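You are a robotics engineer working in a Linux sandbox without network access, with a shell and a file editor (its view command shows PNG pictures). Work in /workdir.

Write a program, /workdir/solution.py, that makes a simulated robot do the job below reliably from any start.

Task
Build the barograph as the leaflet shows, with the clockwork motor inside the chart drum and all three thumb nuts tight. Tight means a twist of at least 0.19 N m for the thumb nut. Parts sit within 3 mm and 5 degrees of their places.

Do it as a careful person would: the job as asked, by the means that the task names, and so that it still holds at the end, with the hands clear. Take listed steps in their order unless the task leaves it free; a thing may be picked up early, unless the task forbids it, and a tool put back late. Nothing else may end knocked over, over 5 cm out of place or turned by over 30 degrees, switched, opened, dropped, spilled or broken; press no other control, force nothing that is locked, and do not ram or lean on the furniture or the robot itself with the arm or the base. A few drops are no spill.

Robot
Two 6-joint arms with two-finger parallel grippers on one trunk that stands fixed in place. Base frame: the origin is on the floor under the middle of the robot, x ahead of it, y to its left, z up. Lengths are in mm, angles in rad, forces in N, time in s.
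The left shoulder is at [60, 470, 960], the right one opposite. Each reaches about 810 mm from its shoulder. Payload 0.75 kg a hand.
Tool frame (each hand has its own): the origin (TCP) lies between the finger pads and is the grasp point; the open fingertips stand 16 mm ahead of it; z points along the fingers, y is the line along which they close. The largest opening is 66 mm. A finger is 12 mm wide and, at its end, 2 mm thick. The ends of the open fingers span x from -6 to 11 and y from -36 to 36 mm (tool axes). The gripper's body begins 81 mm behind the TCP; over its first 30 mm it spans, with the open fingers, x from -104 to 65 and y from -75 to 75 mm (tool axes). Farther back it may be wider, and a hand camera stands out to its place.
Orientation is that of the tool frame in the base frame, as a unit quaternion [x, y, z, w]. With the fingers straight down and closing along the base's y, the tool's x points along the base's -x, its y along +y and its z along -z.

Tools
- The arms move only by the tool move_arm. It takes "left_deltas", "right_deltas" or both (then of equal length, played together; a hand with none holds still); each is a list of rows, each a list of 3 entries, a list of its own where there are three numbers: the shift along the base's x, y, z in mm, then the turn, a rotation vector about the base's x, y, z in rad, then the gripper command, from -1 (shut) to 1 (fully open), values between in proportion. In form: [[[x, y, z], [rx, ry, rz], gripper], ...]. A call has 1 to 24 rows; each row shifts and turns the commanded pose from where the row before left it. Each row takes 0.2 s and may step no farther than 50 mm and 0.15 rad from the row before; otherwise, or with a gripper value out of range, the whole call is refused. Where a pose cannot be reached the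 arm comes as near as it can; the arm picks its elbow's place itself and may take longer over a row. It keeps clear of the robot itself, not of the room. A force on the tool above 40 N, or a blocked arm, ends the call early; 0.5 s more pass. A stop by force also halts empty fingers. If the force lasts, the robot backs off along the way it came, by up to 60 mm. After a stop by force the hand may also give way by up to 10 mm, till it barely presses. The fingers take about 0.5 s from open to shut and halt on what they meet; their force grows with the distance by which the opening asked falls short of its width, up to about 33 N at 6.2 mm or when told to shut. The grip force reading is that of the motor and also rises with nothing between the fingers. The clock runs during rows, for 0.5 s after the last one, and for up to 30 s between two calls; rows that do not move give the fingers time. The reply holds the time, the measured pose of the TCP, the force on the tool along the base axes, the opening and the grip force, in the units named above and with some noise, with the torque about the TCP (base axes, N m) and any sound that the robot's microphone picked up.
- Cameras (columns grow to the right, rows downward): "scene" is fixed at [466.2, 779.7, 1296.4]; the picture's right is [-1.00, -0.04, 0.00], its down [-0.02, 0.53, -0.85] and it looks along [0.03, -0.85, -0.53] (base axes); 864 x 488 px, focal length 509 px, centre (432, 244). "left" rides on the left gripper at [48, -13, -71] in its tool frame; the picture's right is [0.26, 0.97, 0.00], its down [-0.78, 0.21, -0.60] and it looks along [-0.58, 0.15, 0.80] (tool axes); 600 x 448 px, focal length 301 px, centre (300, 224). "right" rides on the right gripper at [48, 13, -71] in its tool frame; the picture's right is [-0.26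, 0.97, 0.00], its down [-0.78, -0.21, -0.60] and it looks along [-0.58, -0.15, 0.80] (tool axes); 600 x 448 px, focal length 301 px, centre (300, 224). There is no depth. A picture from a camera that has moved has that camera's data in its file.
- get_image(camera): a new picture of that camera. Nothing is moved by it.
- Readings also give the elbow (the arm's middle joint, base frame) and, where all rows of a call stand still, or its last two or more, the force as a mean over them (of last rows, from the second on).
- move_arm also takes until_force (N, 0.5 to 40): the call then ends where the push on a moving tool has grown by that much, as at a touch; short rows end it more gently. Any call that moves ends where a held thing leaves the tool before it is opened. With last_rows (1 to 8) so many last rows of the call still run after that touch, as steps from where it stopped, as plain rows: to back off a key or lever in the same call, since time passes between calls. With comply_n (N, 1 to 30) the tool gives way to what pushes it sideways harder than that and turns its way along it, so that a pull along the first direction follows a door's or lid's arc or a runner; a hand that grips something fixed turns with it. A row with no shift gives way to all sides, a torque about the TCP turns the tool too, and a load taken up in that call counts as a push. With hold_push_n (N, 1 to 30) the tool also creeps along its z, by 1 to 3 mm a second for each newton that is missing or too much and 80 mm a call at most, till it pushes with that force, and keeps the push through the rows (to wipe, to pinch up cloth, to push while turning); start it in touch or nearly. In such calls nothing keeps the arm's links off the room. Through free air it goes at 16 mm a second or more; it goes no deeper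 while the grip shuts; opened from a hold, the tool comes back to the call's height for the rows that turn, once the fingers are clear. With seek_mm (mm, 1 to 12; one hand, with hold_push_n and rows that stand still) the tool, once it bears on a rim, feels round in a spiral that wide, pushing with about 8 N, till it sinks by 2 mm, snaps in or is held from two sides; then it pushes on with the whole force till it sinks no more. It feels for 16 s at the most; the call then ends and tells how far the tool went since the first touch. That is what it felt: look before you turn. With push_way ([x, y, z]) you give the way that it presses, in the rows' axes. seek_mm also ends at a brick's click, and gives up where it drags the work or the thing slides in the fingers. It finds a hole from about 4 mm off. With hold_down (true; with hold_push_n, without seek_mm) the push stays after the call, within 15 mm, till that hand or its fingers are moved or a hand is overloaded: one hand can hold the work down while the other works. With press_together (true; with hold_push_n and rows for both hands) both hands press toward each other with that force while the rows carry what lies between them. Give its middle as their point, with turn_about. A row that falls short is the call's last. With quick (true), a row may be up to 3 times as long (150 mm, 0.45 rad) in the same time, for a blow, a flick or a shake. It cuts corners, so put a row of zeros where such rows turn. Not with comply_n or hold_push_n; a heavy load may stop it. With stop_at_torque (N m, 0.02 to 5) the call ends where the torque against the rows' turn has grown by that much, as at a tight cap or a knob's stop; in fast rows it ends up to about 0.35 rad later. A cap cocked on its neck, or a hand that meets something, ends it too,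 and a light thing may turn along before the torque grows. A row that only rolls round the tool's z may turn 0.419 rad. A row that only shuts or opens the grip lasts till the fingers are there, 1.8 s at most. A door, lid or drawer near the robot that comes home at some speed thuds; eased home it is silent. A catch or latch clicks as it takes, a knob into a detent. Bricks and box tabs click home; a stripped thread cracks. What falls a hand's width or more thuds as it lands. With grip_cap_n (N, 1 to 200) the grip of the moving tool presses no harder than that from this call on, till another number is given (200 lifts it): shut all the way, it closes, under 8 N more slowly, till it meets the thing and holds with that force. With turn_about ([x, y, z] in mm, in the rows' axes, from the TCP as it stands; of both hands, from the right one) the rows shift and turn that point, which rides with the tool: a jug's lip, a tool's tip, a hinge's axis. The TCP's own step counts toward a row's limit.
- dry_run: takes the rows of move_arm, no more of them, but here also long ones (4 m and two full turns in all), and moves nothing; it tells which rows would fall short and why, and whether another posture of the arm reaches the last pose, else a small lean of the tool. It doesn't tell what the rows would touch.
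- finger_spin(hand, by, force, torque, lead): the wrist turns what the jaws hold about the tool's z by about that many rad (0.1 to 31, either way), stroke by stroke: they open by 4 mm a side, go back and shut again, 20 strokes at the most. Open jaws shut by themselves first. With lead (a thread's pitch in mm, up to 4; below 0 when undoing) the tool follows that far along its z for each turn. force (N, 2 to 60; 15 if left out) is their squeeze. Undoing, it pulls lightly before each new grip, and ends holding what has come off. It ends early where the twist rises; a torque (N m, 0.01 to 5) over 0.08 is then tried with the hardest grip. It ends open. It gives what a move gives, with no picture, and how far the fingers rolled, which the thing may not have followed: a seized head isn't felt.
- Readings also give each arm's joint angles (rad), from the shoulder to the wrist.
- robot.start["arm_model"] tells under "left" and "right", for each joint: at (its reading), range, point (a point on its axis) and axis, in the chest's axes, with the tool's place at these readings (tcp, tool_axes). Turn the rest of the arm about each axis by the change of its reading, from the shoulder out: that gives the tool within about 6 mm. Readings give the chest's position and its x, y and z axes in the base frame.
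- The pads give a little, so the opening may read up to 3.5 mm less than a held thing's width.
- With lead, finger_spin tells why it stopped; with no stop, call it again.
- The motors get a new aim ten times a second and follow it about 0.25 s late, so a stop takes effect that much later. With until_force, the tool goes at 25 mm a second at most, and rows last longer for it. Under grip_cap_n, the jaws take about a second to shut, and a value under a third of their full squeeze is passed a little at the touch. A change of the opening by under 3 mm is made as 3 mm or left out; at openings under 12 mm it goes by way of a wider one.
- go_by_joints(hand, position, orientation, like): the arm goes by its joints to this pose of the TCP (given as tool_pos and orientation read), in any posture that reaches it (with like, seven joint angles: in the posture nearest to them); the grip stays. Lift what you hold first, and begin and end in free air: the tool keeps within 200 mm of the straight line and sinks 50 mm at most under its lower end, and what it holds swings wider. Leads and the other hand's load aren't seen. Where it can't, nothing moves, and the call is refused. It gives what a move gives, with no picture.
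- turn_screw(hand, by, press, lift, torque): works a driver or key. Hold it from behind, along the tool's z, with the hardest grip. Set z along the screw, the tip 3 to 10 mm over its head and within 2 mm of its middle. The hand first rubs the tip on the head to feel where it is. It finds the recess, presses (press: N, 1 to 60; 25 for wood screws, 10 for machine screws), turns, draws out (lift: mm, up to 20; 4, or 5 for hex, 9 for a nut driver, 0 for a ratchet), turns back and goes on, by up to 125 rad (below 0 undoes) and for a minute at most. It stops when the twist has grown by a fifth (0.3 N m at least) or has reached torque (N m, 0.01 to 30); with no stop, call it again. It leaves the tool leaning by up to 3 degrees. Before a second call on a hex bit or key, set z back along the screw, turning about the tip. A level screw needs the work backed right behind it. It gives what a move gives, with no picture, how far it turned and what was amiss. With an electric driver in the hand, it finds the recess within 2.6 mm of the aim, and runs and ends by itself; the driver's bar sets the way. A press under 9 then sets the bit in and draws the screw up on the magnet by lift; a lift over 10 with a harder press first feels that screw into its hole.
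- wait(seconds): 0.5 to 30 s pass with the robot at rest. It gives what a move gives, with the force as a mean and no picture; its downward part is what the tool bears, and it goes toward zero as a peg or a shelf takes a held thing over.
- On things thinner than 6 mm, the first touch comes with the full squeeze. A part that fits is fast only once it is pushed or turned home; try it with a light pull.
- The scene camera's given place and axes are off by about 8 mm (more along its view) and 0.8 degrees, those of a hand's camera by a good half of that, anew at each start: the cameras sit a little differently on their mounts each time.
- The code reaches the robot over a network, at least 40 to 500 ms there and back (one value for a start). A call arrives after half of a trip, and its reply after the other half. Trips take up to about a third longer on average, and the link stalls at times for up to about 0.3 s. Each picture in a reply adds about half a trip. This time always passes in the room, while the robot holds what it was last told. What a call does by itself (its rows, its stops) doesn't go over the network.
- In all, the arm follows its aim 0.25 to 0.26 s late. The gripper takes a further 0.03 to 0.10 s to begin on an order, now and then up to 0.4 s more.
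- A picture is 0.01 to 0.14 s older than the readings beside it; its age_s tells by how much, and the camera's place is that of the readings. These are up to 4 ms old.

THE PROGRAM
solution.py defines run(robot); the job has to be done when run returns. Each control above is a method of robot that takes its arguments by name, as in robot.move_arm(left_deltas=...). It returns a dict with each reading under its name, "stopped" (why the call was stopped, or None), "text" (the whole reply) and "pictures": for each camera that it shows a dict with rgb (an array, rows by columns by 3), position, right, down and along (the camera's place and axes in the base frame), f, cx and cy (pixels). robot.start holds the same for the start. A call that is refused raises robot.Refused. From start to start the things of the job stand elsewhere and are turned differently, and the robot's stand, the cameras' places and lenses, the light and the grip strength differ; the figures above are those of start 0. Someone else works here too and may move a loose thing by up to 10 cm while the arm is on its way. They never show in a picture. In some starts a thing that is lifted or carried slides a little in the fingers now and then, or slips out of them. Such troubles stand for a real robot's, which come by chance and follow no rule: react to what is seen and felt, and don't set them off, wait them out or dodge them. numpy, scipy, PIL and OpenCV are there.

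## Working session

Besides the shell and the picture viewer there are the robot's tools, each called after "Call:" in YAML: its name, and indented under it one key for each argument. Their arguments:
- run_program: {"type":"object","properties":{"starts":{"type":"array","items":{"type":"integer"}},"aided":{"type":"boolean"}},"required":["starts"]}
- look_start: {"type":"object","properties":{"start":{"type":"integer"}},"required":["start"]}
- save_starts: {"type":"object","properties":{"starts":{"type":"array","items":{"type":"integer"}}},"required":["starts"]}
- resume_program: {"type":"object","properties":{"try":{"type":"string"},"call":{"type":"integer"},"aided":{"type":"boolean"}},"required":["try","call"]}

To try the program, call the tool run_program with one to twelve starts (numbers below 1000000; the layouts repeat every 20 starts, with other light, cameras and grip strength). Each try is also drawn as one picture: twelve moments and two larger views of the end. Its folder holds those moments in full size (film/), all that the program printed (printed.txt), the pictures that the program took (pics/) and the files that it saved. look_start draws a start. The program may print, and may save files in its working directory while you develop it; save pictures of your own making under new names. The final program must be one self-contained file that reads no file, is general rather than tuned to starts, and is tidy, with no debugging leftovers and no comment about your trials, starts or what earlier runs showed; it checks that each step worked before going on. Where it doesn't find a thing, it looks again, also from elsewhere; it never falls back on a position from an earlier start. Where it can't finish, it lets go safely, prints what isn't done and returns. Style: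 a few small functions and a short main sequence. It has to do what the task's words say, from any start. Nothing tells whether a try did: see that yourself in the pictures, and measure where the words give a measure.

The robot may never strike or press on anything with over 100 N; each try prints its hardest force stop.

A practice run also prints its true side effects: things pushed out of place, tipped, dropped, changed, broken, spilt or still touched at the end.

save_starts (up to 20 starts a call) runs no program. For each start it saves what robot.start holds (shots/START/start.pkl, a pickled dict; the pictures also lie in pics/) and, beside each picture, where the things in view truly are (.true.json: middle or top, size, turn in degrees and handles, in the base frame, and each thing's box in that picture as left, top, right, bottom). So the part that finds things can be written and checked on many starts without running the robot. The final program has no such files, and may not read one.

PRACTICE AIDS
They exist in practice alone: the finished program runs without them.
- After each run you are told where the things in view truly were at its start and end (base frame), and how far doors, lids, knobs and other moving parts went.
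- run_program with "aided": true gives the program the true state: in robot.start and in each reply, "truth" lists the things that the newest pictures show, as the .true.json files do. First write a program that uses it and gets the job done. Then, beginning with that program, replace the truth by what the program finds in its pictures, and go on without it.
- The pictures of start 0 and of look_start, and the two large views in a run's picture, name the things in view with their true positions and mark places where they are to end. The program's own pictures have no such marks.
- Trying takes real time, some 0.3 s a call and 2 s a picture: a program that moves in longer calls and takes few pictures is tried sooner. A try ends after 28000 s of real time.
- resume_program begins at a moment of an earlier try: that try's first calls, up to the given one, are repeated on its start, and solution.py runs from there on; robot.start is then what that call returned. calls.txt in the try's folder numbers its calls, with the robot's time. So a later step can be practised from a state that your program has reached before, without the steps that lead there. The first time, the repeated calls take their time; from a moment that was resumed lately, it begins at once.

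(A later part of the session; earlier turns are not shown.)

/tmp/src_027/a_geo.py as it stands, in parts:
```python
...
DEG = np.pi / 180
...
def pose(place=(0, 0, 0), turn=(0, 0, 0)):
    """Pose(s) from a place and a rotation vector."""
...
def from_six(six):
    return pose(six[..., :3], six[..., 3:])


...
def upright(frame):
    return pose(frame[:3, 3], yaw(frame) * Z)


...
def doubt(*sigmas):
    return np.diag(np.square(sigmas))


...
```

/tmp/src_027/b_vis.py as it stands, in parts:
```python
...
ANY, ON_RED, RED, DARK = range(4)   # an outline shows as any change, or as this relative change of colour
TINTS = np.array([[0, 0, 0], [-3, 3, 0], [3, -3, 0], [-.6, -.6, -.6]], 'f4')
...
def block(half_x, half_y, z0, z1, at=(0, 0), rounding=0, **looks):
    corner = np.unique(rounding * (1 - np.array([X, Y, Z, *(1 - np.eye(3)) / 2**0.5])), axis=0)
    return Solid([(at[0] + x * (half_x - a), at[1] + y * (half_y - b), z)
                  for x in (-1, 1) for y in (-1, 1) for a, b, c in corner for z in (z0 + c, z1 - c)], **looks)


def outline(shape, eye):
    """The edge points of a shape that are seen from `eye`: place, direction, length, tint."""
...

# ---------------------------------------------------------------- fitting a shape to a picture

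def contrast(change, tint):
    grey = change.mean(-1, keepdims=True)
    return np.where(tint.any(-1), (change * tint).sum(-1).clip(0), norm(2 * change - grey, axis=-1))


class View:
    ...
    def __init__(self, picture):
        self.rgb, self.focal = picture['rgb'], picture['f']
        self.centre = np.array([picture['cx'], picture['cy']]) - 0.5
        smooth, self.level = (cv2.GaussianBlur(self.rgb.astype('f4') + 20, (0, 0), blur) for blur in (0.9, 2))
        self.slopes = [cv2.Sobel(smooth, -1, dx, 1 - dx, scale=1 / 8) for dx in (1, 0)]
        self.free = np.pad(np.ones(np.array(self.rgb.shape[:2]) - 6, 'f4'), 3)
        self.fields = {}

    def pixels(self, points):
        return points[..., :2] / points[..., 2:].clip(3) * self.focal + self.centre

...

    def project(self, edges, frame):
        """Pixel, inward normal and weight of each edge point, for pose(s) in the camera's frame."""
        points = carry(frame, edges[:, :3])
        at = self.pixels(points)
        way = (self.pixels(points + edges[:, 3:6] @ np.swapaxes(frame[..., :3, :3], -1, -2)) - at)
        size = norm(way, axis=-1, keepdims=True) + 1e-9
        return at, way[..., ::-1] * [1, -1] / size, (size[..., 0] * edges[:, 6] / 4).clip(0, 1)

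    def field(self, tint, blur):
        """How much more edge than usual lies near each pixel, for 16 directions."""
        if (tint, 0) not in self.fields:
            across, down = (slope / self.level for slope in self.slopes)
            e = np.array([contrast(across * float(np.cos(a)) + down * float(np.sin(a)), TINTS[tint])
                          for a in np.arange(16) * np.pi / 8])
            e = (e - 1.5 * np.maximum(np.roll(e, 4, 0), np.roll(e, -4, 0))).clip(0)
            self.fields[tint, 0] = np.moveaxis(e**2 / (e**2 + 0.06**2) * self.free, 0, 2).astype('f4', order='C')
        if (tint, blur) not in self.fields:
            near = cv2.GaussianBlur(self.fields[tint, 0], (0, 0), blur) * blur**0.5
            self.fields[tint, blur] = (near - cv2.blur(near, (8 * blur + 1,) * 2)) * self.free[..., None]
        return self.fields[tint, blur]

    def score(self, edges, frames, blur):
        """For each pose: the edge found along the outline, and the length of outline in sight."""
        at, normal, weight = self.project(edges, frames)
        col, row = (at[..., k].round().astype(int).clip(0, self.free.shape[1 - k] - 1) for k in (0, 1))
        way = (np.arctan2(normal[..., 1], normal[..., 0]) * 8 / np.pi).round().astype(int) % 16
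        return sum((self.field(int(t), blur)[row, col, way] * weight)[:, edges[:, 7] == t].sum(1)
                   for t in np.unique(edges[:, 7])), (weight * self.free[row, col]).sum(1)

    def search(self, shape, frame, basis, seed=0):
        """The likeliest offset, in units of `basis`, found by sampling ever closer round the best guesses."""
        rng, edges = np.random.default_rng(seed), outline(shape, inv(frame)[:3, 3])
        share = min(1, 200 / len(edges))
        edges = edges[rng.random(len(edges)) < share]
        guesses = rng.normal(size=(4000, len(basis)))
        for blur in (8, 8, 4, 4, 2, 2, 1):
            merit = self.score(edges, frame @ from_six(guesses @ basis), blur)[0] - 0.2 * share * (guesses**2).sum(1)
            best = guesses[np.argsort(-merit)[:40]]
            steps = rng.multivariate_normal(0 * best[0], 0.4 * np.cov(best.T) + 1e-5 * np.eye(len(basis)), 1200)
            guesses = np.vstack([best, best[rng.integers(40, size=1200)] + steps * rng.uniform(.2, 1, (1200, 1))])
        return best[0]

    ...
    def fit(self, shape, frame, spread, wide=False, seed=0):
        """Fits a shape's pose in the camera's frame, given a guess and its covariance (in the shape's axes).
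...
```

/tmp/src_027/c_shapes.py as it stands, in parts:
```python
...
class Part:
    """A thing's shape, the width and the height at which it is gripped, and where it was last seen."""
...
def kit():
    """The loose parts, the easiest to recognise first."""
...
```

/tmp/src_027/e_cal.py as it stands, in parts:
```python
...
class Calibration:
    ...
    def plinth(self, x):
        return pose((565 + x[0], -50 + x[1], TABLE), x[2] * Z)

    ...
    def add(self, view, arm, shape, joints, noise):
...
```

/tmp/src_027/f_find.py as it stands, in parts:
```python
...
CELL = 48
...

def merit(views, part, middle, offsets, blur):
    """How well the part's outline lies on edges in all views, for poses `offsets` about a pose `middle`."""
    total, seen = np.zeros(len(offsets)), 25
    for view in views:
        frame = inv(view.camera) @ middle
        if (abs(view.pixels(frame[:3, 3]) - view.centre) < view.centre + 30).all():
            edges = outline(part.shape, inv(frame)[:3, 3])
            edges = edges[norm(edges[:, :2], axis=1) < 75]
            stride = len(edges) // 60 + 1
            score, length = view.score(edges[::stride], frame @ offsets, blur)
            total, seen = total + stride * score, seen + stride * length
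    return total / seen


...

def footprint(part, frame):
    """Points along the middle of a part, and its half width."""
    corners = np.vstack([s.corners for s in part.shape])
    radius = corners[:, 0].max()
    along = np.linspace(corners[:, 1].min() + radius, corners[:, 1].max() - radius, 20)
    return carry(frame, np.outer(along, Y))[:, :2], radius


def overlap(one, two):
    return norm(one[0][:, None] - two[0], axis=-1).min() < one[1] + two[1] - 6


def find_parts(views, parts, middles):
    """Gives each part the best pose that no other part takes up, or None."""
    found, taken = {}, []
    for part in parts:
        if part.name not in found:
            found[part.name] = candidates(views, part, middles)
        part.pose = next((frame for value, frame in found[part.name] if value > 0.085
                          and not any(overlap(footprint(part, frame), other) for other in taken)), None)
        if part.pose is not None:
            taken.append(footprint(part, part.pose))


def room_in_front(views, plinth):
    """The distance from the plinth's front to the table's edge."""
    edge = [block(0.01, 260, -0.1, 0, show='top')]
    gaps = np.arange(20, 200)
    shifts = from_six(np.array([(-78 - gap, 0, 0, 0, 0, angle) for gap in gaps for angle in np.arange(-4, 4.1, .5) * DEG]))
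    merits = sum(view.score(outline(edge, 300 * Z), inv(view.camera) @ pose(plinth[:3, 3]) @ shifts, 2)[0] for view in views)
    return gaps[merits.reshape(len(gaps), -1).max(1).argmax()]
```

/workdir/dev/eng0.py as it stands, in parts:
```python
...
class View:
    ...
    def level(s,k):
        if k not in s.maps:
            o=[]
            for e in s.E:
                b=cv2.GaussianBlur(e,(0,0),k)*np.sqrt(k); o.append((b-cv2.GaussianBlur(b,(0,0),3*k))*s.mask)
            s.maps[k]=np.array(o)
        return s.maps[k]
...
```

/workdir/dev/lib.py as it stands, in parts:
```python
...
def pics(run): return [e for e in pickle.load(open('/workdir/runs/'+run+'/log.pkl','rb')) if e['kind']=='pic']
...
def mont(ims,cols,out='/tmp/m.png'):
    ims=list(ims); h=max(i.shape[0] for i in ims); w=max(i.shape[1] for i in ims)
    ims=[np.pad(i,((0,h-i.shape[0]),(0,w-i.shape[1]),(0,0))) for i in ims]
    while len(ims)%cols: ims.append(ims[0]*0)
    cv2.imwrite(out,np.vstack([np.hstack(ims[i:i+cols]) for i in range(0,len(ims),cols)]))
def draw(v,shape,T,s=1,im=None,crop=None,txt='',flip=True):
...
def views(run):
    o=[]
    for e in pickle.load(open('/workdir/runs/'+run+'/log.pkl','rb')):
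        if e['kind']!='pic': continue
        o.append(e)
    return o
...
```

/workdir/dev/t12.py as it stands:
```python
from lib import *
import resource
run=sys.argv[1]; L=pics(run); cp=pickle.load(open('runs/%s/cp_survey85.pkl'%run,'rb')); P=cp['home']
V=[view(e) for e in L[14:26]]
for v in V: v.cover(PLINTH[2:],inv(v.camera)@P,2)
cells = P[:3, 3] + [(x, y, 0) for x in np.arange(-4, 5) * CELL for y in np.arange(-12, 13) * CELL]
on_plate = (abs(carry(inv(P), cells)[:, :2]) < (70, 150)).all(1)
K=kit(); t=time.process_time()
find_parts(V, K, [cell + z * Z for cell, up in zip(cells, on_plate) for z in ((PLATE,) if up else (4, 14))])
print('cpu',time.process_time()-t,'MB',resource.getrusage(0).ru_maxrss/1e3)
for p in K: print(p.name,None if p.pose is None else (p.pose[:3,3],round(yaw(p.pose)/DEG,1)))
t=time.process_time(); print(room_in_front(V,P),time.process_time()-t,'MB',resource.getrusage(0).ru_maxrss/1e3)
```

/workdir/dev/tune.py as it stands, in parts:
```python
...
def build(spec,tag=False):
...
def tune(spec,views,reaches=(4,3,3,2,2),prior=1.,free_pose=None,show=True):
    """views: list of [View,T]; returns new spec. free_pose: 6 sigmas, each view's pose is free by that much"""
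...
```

```bash
cd /workdir; python3 - <<'E'
s=open('src/b_vis.py').read()
a=s.index("    def project(self, edges, frame):"); b=s.index("    def search(self")
s=s[:a]+'''    def project(self, edges, frame):
        """Pixel, inward normal and weight of each edge point, for pose(s) in the camera's frame."""
        rows = np.moveaxis(frame[..., :3, :], -2, 0).astype(edges.dtype)
        (x, y, z), (dx, dy, dz) = rows[..., :3] @ edges[:, :3].T + rows[..., 3:], rows[..., :3] @ edges[:, 3:6].T
        z = z.clip(3)
        x, y = x / z, y / z
        nx, ny = dy - y * dz, x * dz - dx
        size = np.sqrt(nx * nx + ny * ny) + 1e-9
        return (np.moveaxis([x * self.focal + self.middle[0], y * self.focal + self.middle[1]], 0, -1),
                np.moveaxis([nx / size, ny / size], 0, -1), (size / z * edges[:, 6] * (self.focal / 4)).clip(0, 1))

    def edge_strength(self, tint):
        """How much edge lies at each pixel, from 0 to 1, for 16 directions."""
        across, down = (slope.reshape(-1, 3).T / self.level.reshape(-1, 3).T for slope in self.slopes)
        if tint == ANY:
            a, d = (2 * slope - slope.mean(0) for slope in (across, down))
            e = np.sqrt(abs(np.c_[COS**2, 2 * COS * SIN, SIN**2] @ [(a * a).sum(0), (a * d).sum(0), (d * d).sum(0)]))
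        else:
            e = (np.c_[COS, SIN] @ [TINTS[tint] @ across, TINTS[tint] @ down]).clip(0)
        e = [(e[k] - 1.5 * np.maximum(e[k - 4], e[k - 12])).clip(0)**2 for k in range(16)]
        return [(one / (one + 0.06**2)).reshape(self.free.shape) * self.free for one in e]

    def field(self, tint, blur):
        """How much more edge than usual lies near each pixel (or coarser cell), for 16 directions."""
        if (tint, 0) not in self.fields:
            self.fields[tint, 0] = self.edge_strength(tint)
        if (tint, blur) not in self.fields:
            cell = (blur + 1) // 2
            free, *planes = (cv2.resize(plane, None, None, 1 / cell, 1 / cell, cv2.INTER_AREA)
                             for plane in [self.free * blur**0.5] + self.fields[tint, 0])
            near = (cv2.GaussianBlur(plane, (0, 0), blur / cell) for plane in planes)
            self.fields[tint, blur] = np.array([(n - cv2.blur(n, (8 * blur // cell + 1,) * 2)) * free for n in near])
        return self.fields[tint, blur]

    def score(self, edges, frames, blur):
        """For each pose: the edge found along the outline, and the length of outline in sight."""
        found, seen, cell = np.zeros(len(frames)), np.zeros(len(frames)), (blur + 1) // 2
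        for tint in np.unique(edges[:, 7]):
            at, normal, weight = self.project(edges[edges[:, 7] == tint].astype('f4'), frames)
            col, row = ((at[..., k] + 0.5).clip(0, self.free.shape[1 - k] - 4).astype('i4') for k in (0, 1))
            way = (cv2.phase(normal[..., 0], normal[..., 1]) * (8 / np.pi) + 0.5).astype('i4') & 15
            weight *= self.free[row, col]
            found += (self.field(int(tint), blur)[way, row // cell, col // cell] * weight).sum(1)
            seen += weight.sum(1)
        return found, seen

'''+s[b:]
s=s.replace("        self.rgb, self.focal = picture['rgb'], picture['f']\n        self.centre = np.array([picture['cx'], picture['cy']]) - 0.5\n",
"        self.rgb, self.focal = picture['rgb'], float(picture['f'])\n        self.middle = float(picture['cx']) - 0.5, float(picture['cy']) - 0.5\n")
s=s.replace("* self.focal + self.centre","* self.focal + self.middle")
s=s.replace("def contrast(change, tint):","COS, SIN = (f(np.arange(16, dtype='f4') * np.pi / 8) for f in (np.cos, np.sin))\n\n\ndef contrast(change, tint):")
s=s.replace("# ---------------------------------------------------------------- fitting a shape to a picture\n\n","# ---------------------------------------------------------------- fitting a shape to a picture\n\n")
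open('src/b_vis.py','w').write(s)

s=open('src/f_find.py').read()
a=s.index("def merit(views"); b=s.index("def footprint")
s=s[:a]+'''def best_of(views, trials, blur):
    """For each trial (part, pose, offsets from it): the offset pose whose outline lies best on edges in all views."""
    sums = [np.zeros((2, len(offsets))) for _, _, offsets in trials]
    for view in views:
        for total, (part, middle, offsets) in zip(sums, trials):
            frame = inv(view.camera) @ middle
            if (abs(view.pixels(frame[:3, 3]) - view.middle) < np.add(view.middle, 30)).all():
                edges = outline(part.shape, inv(frame)[:3, 3])
                edges = edges[norm(edges[:, :2], axis=1) < 75]
                stride = len(edges) // 60 + 1
                total += stride * np.array(view.score(edges[::stride], frame @ offsets, blur))
        view.fields.clear()
    merits = [found / (seen + 25) for found, seen in sums]
    return [(m.max(), part, middle @ offsets[m.argmax()]) for m, (part, middle, offsets) in zip(merits, trials)]


def candidates(views, kinds, middles):
    """Merit, part and pose of what may stand about, the best first: a grid search, then a fine one at each peak."""
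    steps, trials, rng = np.arange(2 - CELL / 2, CELL / 2, 4), [], np.random.default_rng(0)
    for part in kinds:
        yaws = np.arange(-40, 41, 5) * DEG if part.long else [0]
        grid = from_six(np.array([(x, y, 0, 0, 0, angle) for x in steps for y in steps for angle in yaws]))
        trials += [(part, pose(middle), grid) for middle in middles]
    peaks = sorted(best_of(views, trials, 3), key=lambda peak: -peak[0])
    peaks = [peak for part in kinds for peak in [peak for peak in peaks if peak[1] is part][:40]]
    for blur, scale in ((2, 1), (1, 0.5), (1, 0.2)):
        peaks = best_of(views, [(part, frame, from_six(rng.normal(size=(400, 6)) * scale * [3, 3, 3, 0, 0, .04 * part.long]))
                                for _, part, frame in peaks], blur)
    return sorted(peaks, key=lambda peak: -peak[0])


'''+s[b:]
a=s.index("    found, taken = {}, []"); b=s.index("        if part.pose is not None:\n            taken")
s=s[:a]+'''    found, taken = candidates(views, {part.name: part for part in parts}.values(), middles), []
    for part in parts:
        part.pose = next((frame for merit, kind, frame in found if kind.name == part.name and merit > 0.085
                          and not any(overlap(footprint(part, frame), other) for other in taken)), None)
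'''+s[b:]
a=s.index("    edge = [block(0.01")
s=s[:a]+'''    edge = Part('edge', [block(0.01, 260, -0.1, 0, show='top')])
    shifts = from_six(np.array([(-78 - gap, 0, 0, 0, 0, angle) for gap in range(20, 200) for angle in np.arange(-4, 4.1, .5) * DEG]))
    merits = 0
    for view in views:
        merits += view.score(outline(edge.shape, 300 * Z), inv(view.camera) @ pose(plinth[:3, 3]) @ shifts, 2)[0]
        view.fields.clear()
    return -78 - shifts[merits.argmax(), 0, 3]
'''
s=s.replace("""    edge = Part('edge', [block(0.01, 260, -0.1, 0, show='top')])
""","""    edge = outline([block(0.01, 260, -0.1, 0, show='top')], 300 * Z)
""").replace("view.score(outline(edge.shape, 300 * Z), inv","view.score(edge, inv")
open('src/f_find.py','w').write(s)
E
OMP_NUM_THREADS=1 python3 -m cProfile -s tottime dev/t12.py 023_start0 | head -40
```

```text
cpu 45.550119302 MB 394.268
drum (array([657.44, 324.32, 748.75]), np.float64(0.0))
motor (array([659.12, 214.58, 748.06]), np.float64(0.0))
beam (array([ 525.63, -380.67,  754.9 ]), np.float64(-3.8))
bottle (array([ 456.63, -446.48,  747.84]), np.float64(0.0))
pillar (array([ 665.89, -384.68,  748.97]), np.float64(0.0))
pillar (array([ 670.4 , -324.43,  747.52]), np.float64(0.0))
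nut (array([ 460.97, -371.09,  747.83]), np.float64(0.0))
nut (array([ 464.47, -311.03,  748.13]), np.float64(0.0))
nut (array([477.26, 356.11, 749.07]), np.float64(0.0))
capsule (array([478.15, 282.87, 748.4 ]), np.float64(0.0))
capsule (array([552.25, 283.74, 749.04]), np.float64(0.0))
capsule (array([551.97, 353.63, 748.7 ]), np.float64(0.0))
capsule (array([478.83, 213.46, 747.08]), np.float64(0.0))
capsule (array([553.04, 213.6 , 748.34]), np.float64(0.0))
pen (array([ 583.96, -484.89,  755.86]), np.float64(-4.7))
153.0 0.8699980589999967 MB 394.268
         14136680 function calls (14120401 primitive calls) in 47.137 seconds

   Ordered by: internal time

   ncalls  tottime  percall  cumtime  percall filename:lineno(function)
    31177   12.509    0.000   29.919    0.001 b_vis.py:122(score)
    46829    6.125    0.000    9.035    0.000 b_vis.py:88(project)
   497558    5.994    0.000    5.994    0.000 {method 'reduce' of 'numpy.ufunc' objects}
    31166    5.199    0.000   12.705    0.000 b_vis.py:42(outline)
        4    1.714    0.429   45.436   11.359 f_find.py:21(best_of)
   335587    1.684    0.000    1.684    0.000 _methods.py:98(_clip)
      108    1.050    0.010    2.785    0.026 b_vis.py:99(edge_strength)
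   381321    0.834    0.000    0.834    0.000 {method 'astype' of 'numpy.ndarray' objects}
   468422    0.815    0.000    1.274    0.000 numeric.py:1420(normalize_axis_tuple)
     1752    0.787    0.000    0.787    0.000 {GaussianBlur}
    93498    0.785    0.000    1.445    0.000 b_vis.py:45(<genexpr>)
   234211    0.714    0.000    2.818    0.000 numeric.py:1482(moveaxis)
    31478    0.676    0.000    0.816    0.000 _index_tricks_impl.py:344(__getitem__)
   313756    0.587    0.000    0.587    0.000 {built-in method numpy.asarray}
    46829    0.565    0.000    0.565    0.000 {phase}
    31166    0.506    0.000    1.636    0.000 numeric.py:1556(cross)
    83906    0.488    0.000    1.061    0.000 _linalg.py:557(inv)
     1728    0.459    0.000    0.459    0.000 {blur}
```

```bash
cd /workdir; cat > dev/t.py <<'E'
from lib import *
L=pics('027_start12'); K={p.name:p for p in kit()}
ims=[]
for name in ('pillar','beam','motor','drum','pen','nut'):
    I=[i for i,e in enumerate(L) if e.get('part')==name]; print(name,I)
    i=I[5]; e=L[i]; v=view(e)
    ims.append(draw(v,K[name].shape,inv(v.camera)@e['part_pose'],txt=str(i)))
mont(ims,3)
E
python3 dev/t.py
```

```text
pillar [143, 144, 145, 146, 147, 148, 149, 150, 154, 155, 156, 157, 158, 159, 160, 161, 162]
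beam [166, 167, 168, 169, 170, 171, 172, 173]
motor [276, 277, 278, 279, 280, 281, 282, 283, 284]
drum [288, 289, 290, 291, 292, 293, 294, 295, 296]
pen [300, 301, 302, 303, 304, 305, 306, 307, 308]
nut [105, 106, 107, 108, 109, 110, 111, 112, 113, 114, 115, 116, 117, 177, 178, 179, 180, 181, 182, 183, 200, 201, 202, 203, 204, 205, 206, 207, 208, 209, 210, 211, 212, 213, 214, 215, 216, 217, 218, 219, 220, 221, 222, 223, 224, 225, 226, 227, 228, 229, 230, 231, 232, 233, 250, 251, 252, 253, 254, 255, 256]
```

View /tmp/m.png

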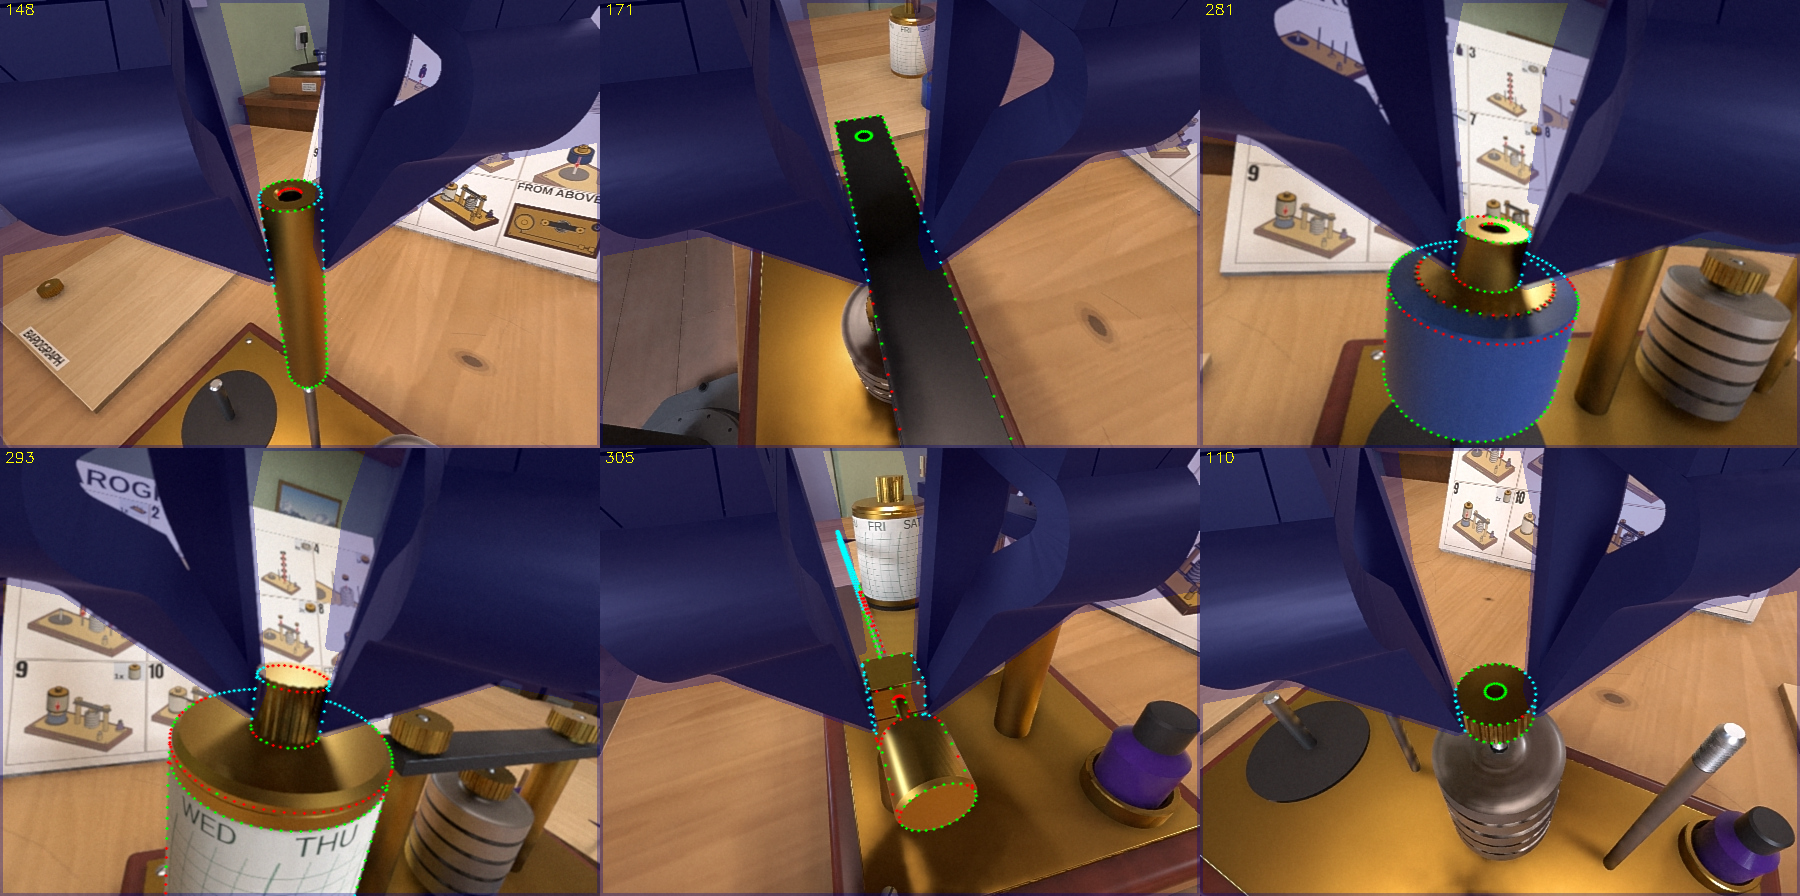

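```bash
cd /workdir; cat > dev/t13.py <<'E'
from tune import *
K={p.name:p for p in kit()}
SPEC=dict(
nut=[['wheel','r',0,0,12.8,12.8,4.1,13.8,{}],['hub','r',0,0,8,8,0,4,dict(show='side foot')],['bore','r',0,0,3.3,3.3,13.9,13.95,dict(show='top')]],
pillar=[['body','r',0,0,8.95,8.95,0,92,{}],['bore','r',0,0,3.3,3.3,92.1,92.15,dict(show='top',tint=DARK)]],
motor=[['body','r',0,0,28.9,28.9,0,31,{}],['cap','r',0,0,21,21,31,33,dict(show='top')],['knob','r',0,0,10.7,10.7,33,48,{}],['bore','r',0,0,3.9,3.9,48.1,48.15,dict(show='top',tint=DARK)]],
drum=[['body','r',0,0,33.2,33.2,0,74,dict(show='side foot')],['lid','r',0,0,33,33,74,79,{}],['knob','r',0,0,10.7,10.7,80,96,{}]],
pen=[['hub','b',0,0,8,8,0,26,{}],['blade','b',0,109,.5,101,17,24,{}],['weight','l',0,-32.5,8.3,9.5,12.7,29.3,dict(lying=1)],['stem','l',0,-15.5,1.7,7.5,19.3,22.7,dict(lying=1)]])
ims=[]
for name in sys.argv[1:]:
    V=[]; S=build(SPEC[name])
    for run in ('027_start12','024_start9','025_start0'):
        L=pics(run); I=[i for i,e in enumerate(L) if e.get('part')==name and not 213<i<240]
        for a in [i for i in I if i-1 not in I]:
            z=a
            while z+1 in I: z+=1
            for i in (a,a+3,a+5):
                v=view(L[i]); V.append([v,v.fit(S,inv(v.camera)@L[i]['part_pose'],doubt(1,1,1,.01,.01,.01))[0]])
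            # standing before the pick
            p0=L[a-1]['tool']; held=inv(L[a]['tool'])@L[a]['part_pose']
            t=[x for x in L[a-2]['truth'] or [] if name in x['name']]
            if t:
                t=min(t,key=lambda x:norm(np.array(x['centre'])-p0[:3,3])); c=np.array(t['centre'],float); y=(t['yaw']+90)*DEG
                W=pose(c,y*Z)@pose((-2,-85,-13) if name=='pen' else -K[name].height/2*Z)
                for i in (a-2,a-1):
                    v=view(L[i]); T,_,q=v.fit(S,inv(v.camera)@W,doubt(3,3,1,.004,.004,.01),True); V.append([v,T])
            if z+1<len(L) and z-a<20:
                v=view(L[z+1]); T,_,q=v.fit(S,inv(v.camera)@upright(L[z]['part_pose']),doubt(3,3,2,.004,.004,.01),True); V.append([v,T])
    for v,T in V: v.fields.clear()
    print(name,len(V))
    S=build(tune(SPEC[name],V,(4,3,3,2,2),prior=1,free_pose=[1,1,.5,.005,.005,.005]))
    for v,T in (V[1],V[4],V[-1]):
        at=v.project(outline(S,inv(T)[:3,3]),T)[0].clip(0,[600,448]); ims.append(draw(v,S,T,s=min(6,460/np.ptp(at,axis=0).max()),crop=240,txt=name))
mont(ims[0::3]+ims[1::3]+ims[2::3],len(ims)//3)
E
python3 dev/t13.py nut motor drum pen; python3 dev/t13.py pillar > /tmp/p.txt; cat /tmp/p.txt; python3 dev/t13.py nut motor drum pen >/dev/null
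```

```text
nut 30
wheel       0.01     0.01    12.77    12.77?    3.99    13.88  q 0.72 of 1157
hub        -0.02     0.52?    7.39     7.39?    0.14     4.00? q 0.77 of 59
bore       -0.00     0.04     3.26     3.26?   13.81?   13.92  q 0.75 of 366
motor 12
body       -0.13?   -0.02    28.87    28.87?    0.52?   31.37  q 0.74 of 1163
cap        -0.49?    0.02    21.44    21.44?   31.00?   32.99  q 0.50 of 319
knob       -0.34?    0.13    10.71    10.71?   32.96    47.92  q 0.56 of 489
bore       -0.17?    0.02?    4.27?    4.27?   47.73?   47.78? q 0.00 of 0
drum 12
body       -0.31?    0.04    33.16    33.16?   -4.73?   74.00? q 0.73 of 318
lid        -0.35?    0.10    32.71    32.71?   73.42?   79.03  q 0.65 of 822
knob       -0.11?    0.10    10.81    10.81?   80.95    97.70  q 0.57 of 514
pen 12
hub         0.24    -0.05?    8.12     7.69    -0.92?   26.35  q 0.57 of 346
blade       0.35   109.62?    1.31   101.62?   18.07?   21.05? q 0.67 of 1204
weight      0.19   -32.32     8.88     9.50?   12.44?   29.24? q 0.47 of 465
stem        0.15   -15.94?    1.65     7.50?   18.90?   22.20? q 0.53 of 101
pillar 12
body       -0.10?   -0.01     8.89     8.89?    0.16?   92.46? q 0.80 of 832
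bore        0.24?    0.07?    3.22?    3.22?   91.20?   91.25? q 0.00 of 0
```

View /tmp/m.png

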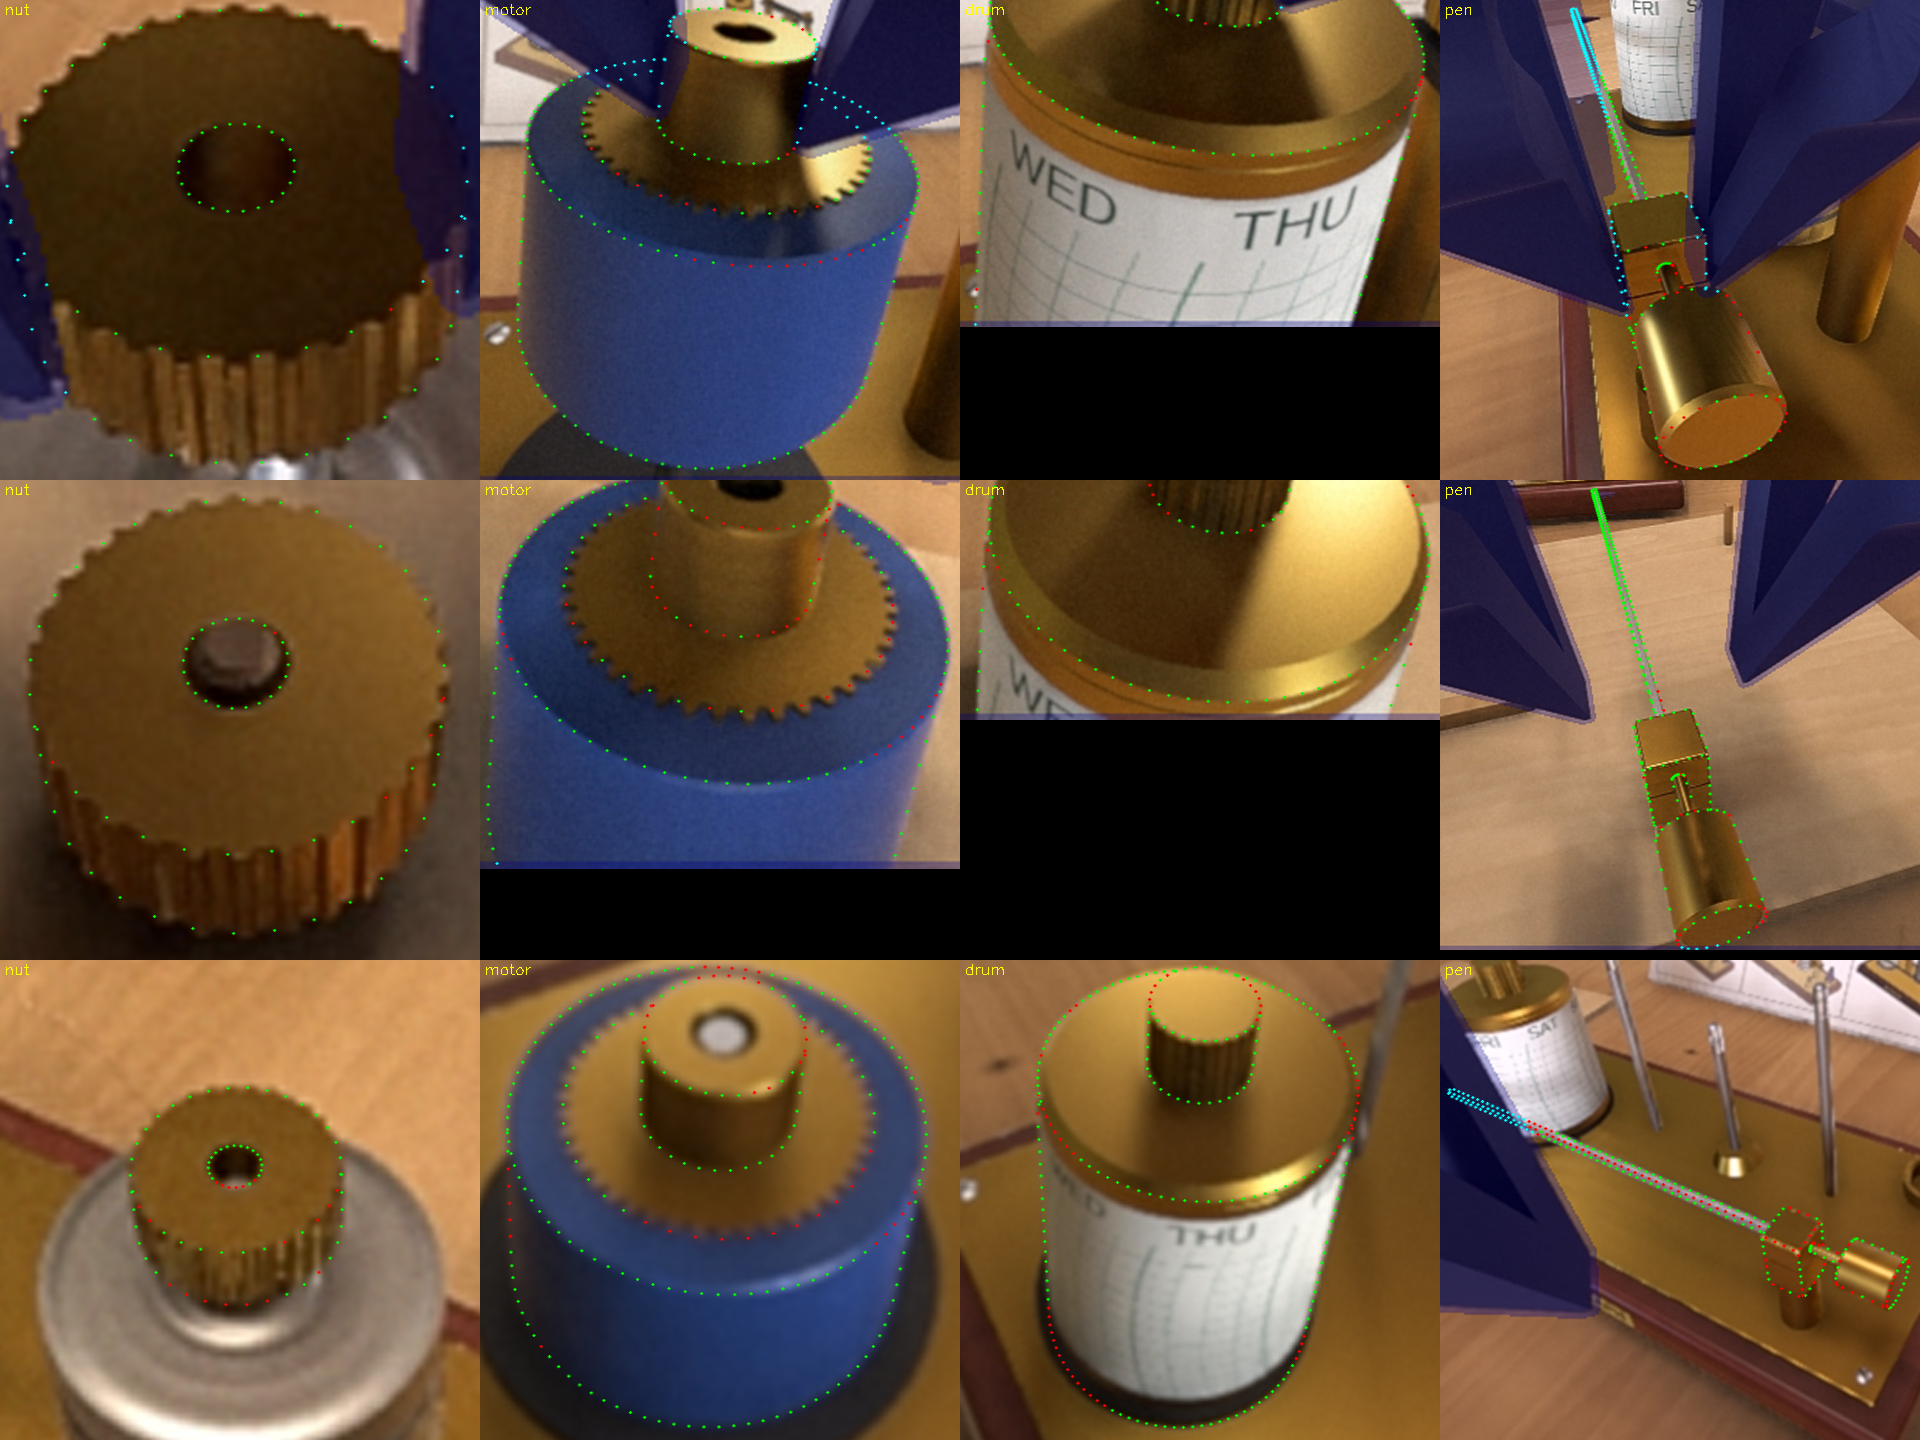

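```bash
cd /workdir; python3 - <<'E'
s=open('dev/t13.py').read()
s=s.replace("drum=[['body','r',0,0,33.2,33.2,0,74,dict(show='side foot')],['lid','r',0,0,33,33,74,79,{}],['knob','r',0,0,10.7,10.7,80,96,{}]]",
"drum=[['body','r',0,0,33.1,33.1,6,73,{}],['lid','r',0,0,32.9,32.9,73,78,dict(show='side')],['cham','c',0,0,32.9,31,78,80,{}],['knob','r',0,0,10.8,10.8,80,96.5,{}]]")
s=s.replace("['blade','b',0,109,.5,101,17,24,{}],['weight','l',0,-32.5,8.3,9.5,12.7,29.3,dict(lying=1)]","['blade','b',0,109,.7,101,18,23,{}],['weight','l',0,-32.5,8.8,9.5,12.2,29.8,dict(lying=1)]")
s=s.replace("crop=240","crop=300").replace("460/","560/")
open('dev/t13.py','w').write(s)
E
python3 dev/t13.py drum pen; python3 - <<'E'
import cv2
im=cv2.imread('/tmp/m.png'); import numpy as np
cv2.imwrite('/tmp/m.png',np.vstack([np.hstack([im[600*r:600*r+600,600*c:600*c+600] for r in range(3)]) for c in range(2)]))
E
```

```text
drum 12
body       -0.08?   -0.04    33.16    33.16?    5.87?   72.09  q 0.74 of 678
lid         0.20?   -0.08    32.96    32.96?   73.00?   78.00? q 0.55 of 45
cham       -0.22?   -0.01    32.80    30.85    77.90    80.08  q 0.68 of 1421
knob       -0.21?    0.04    10.85    10.85?   80.15    96.84  q 0.57 of 514
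pen 12
hub         0.27    -0.19?    8.24     8.04     0.52?   25.97  q 0.59 of 336
blade       0.21   109.57?    1.29   101.57?   19.05?   22.07? q 0.67 of 1201
weight      0.14   -32.44     8.82     9.50?   12.78?   29.90? q 0.49 of 459
stem        0.13   -15.99?    1.72     7.50?   19.87?   22.20? q 0.54 of 98
```

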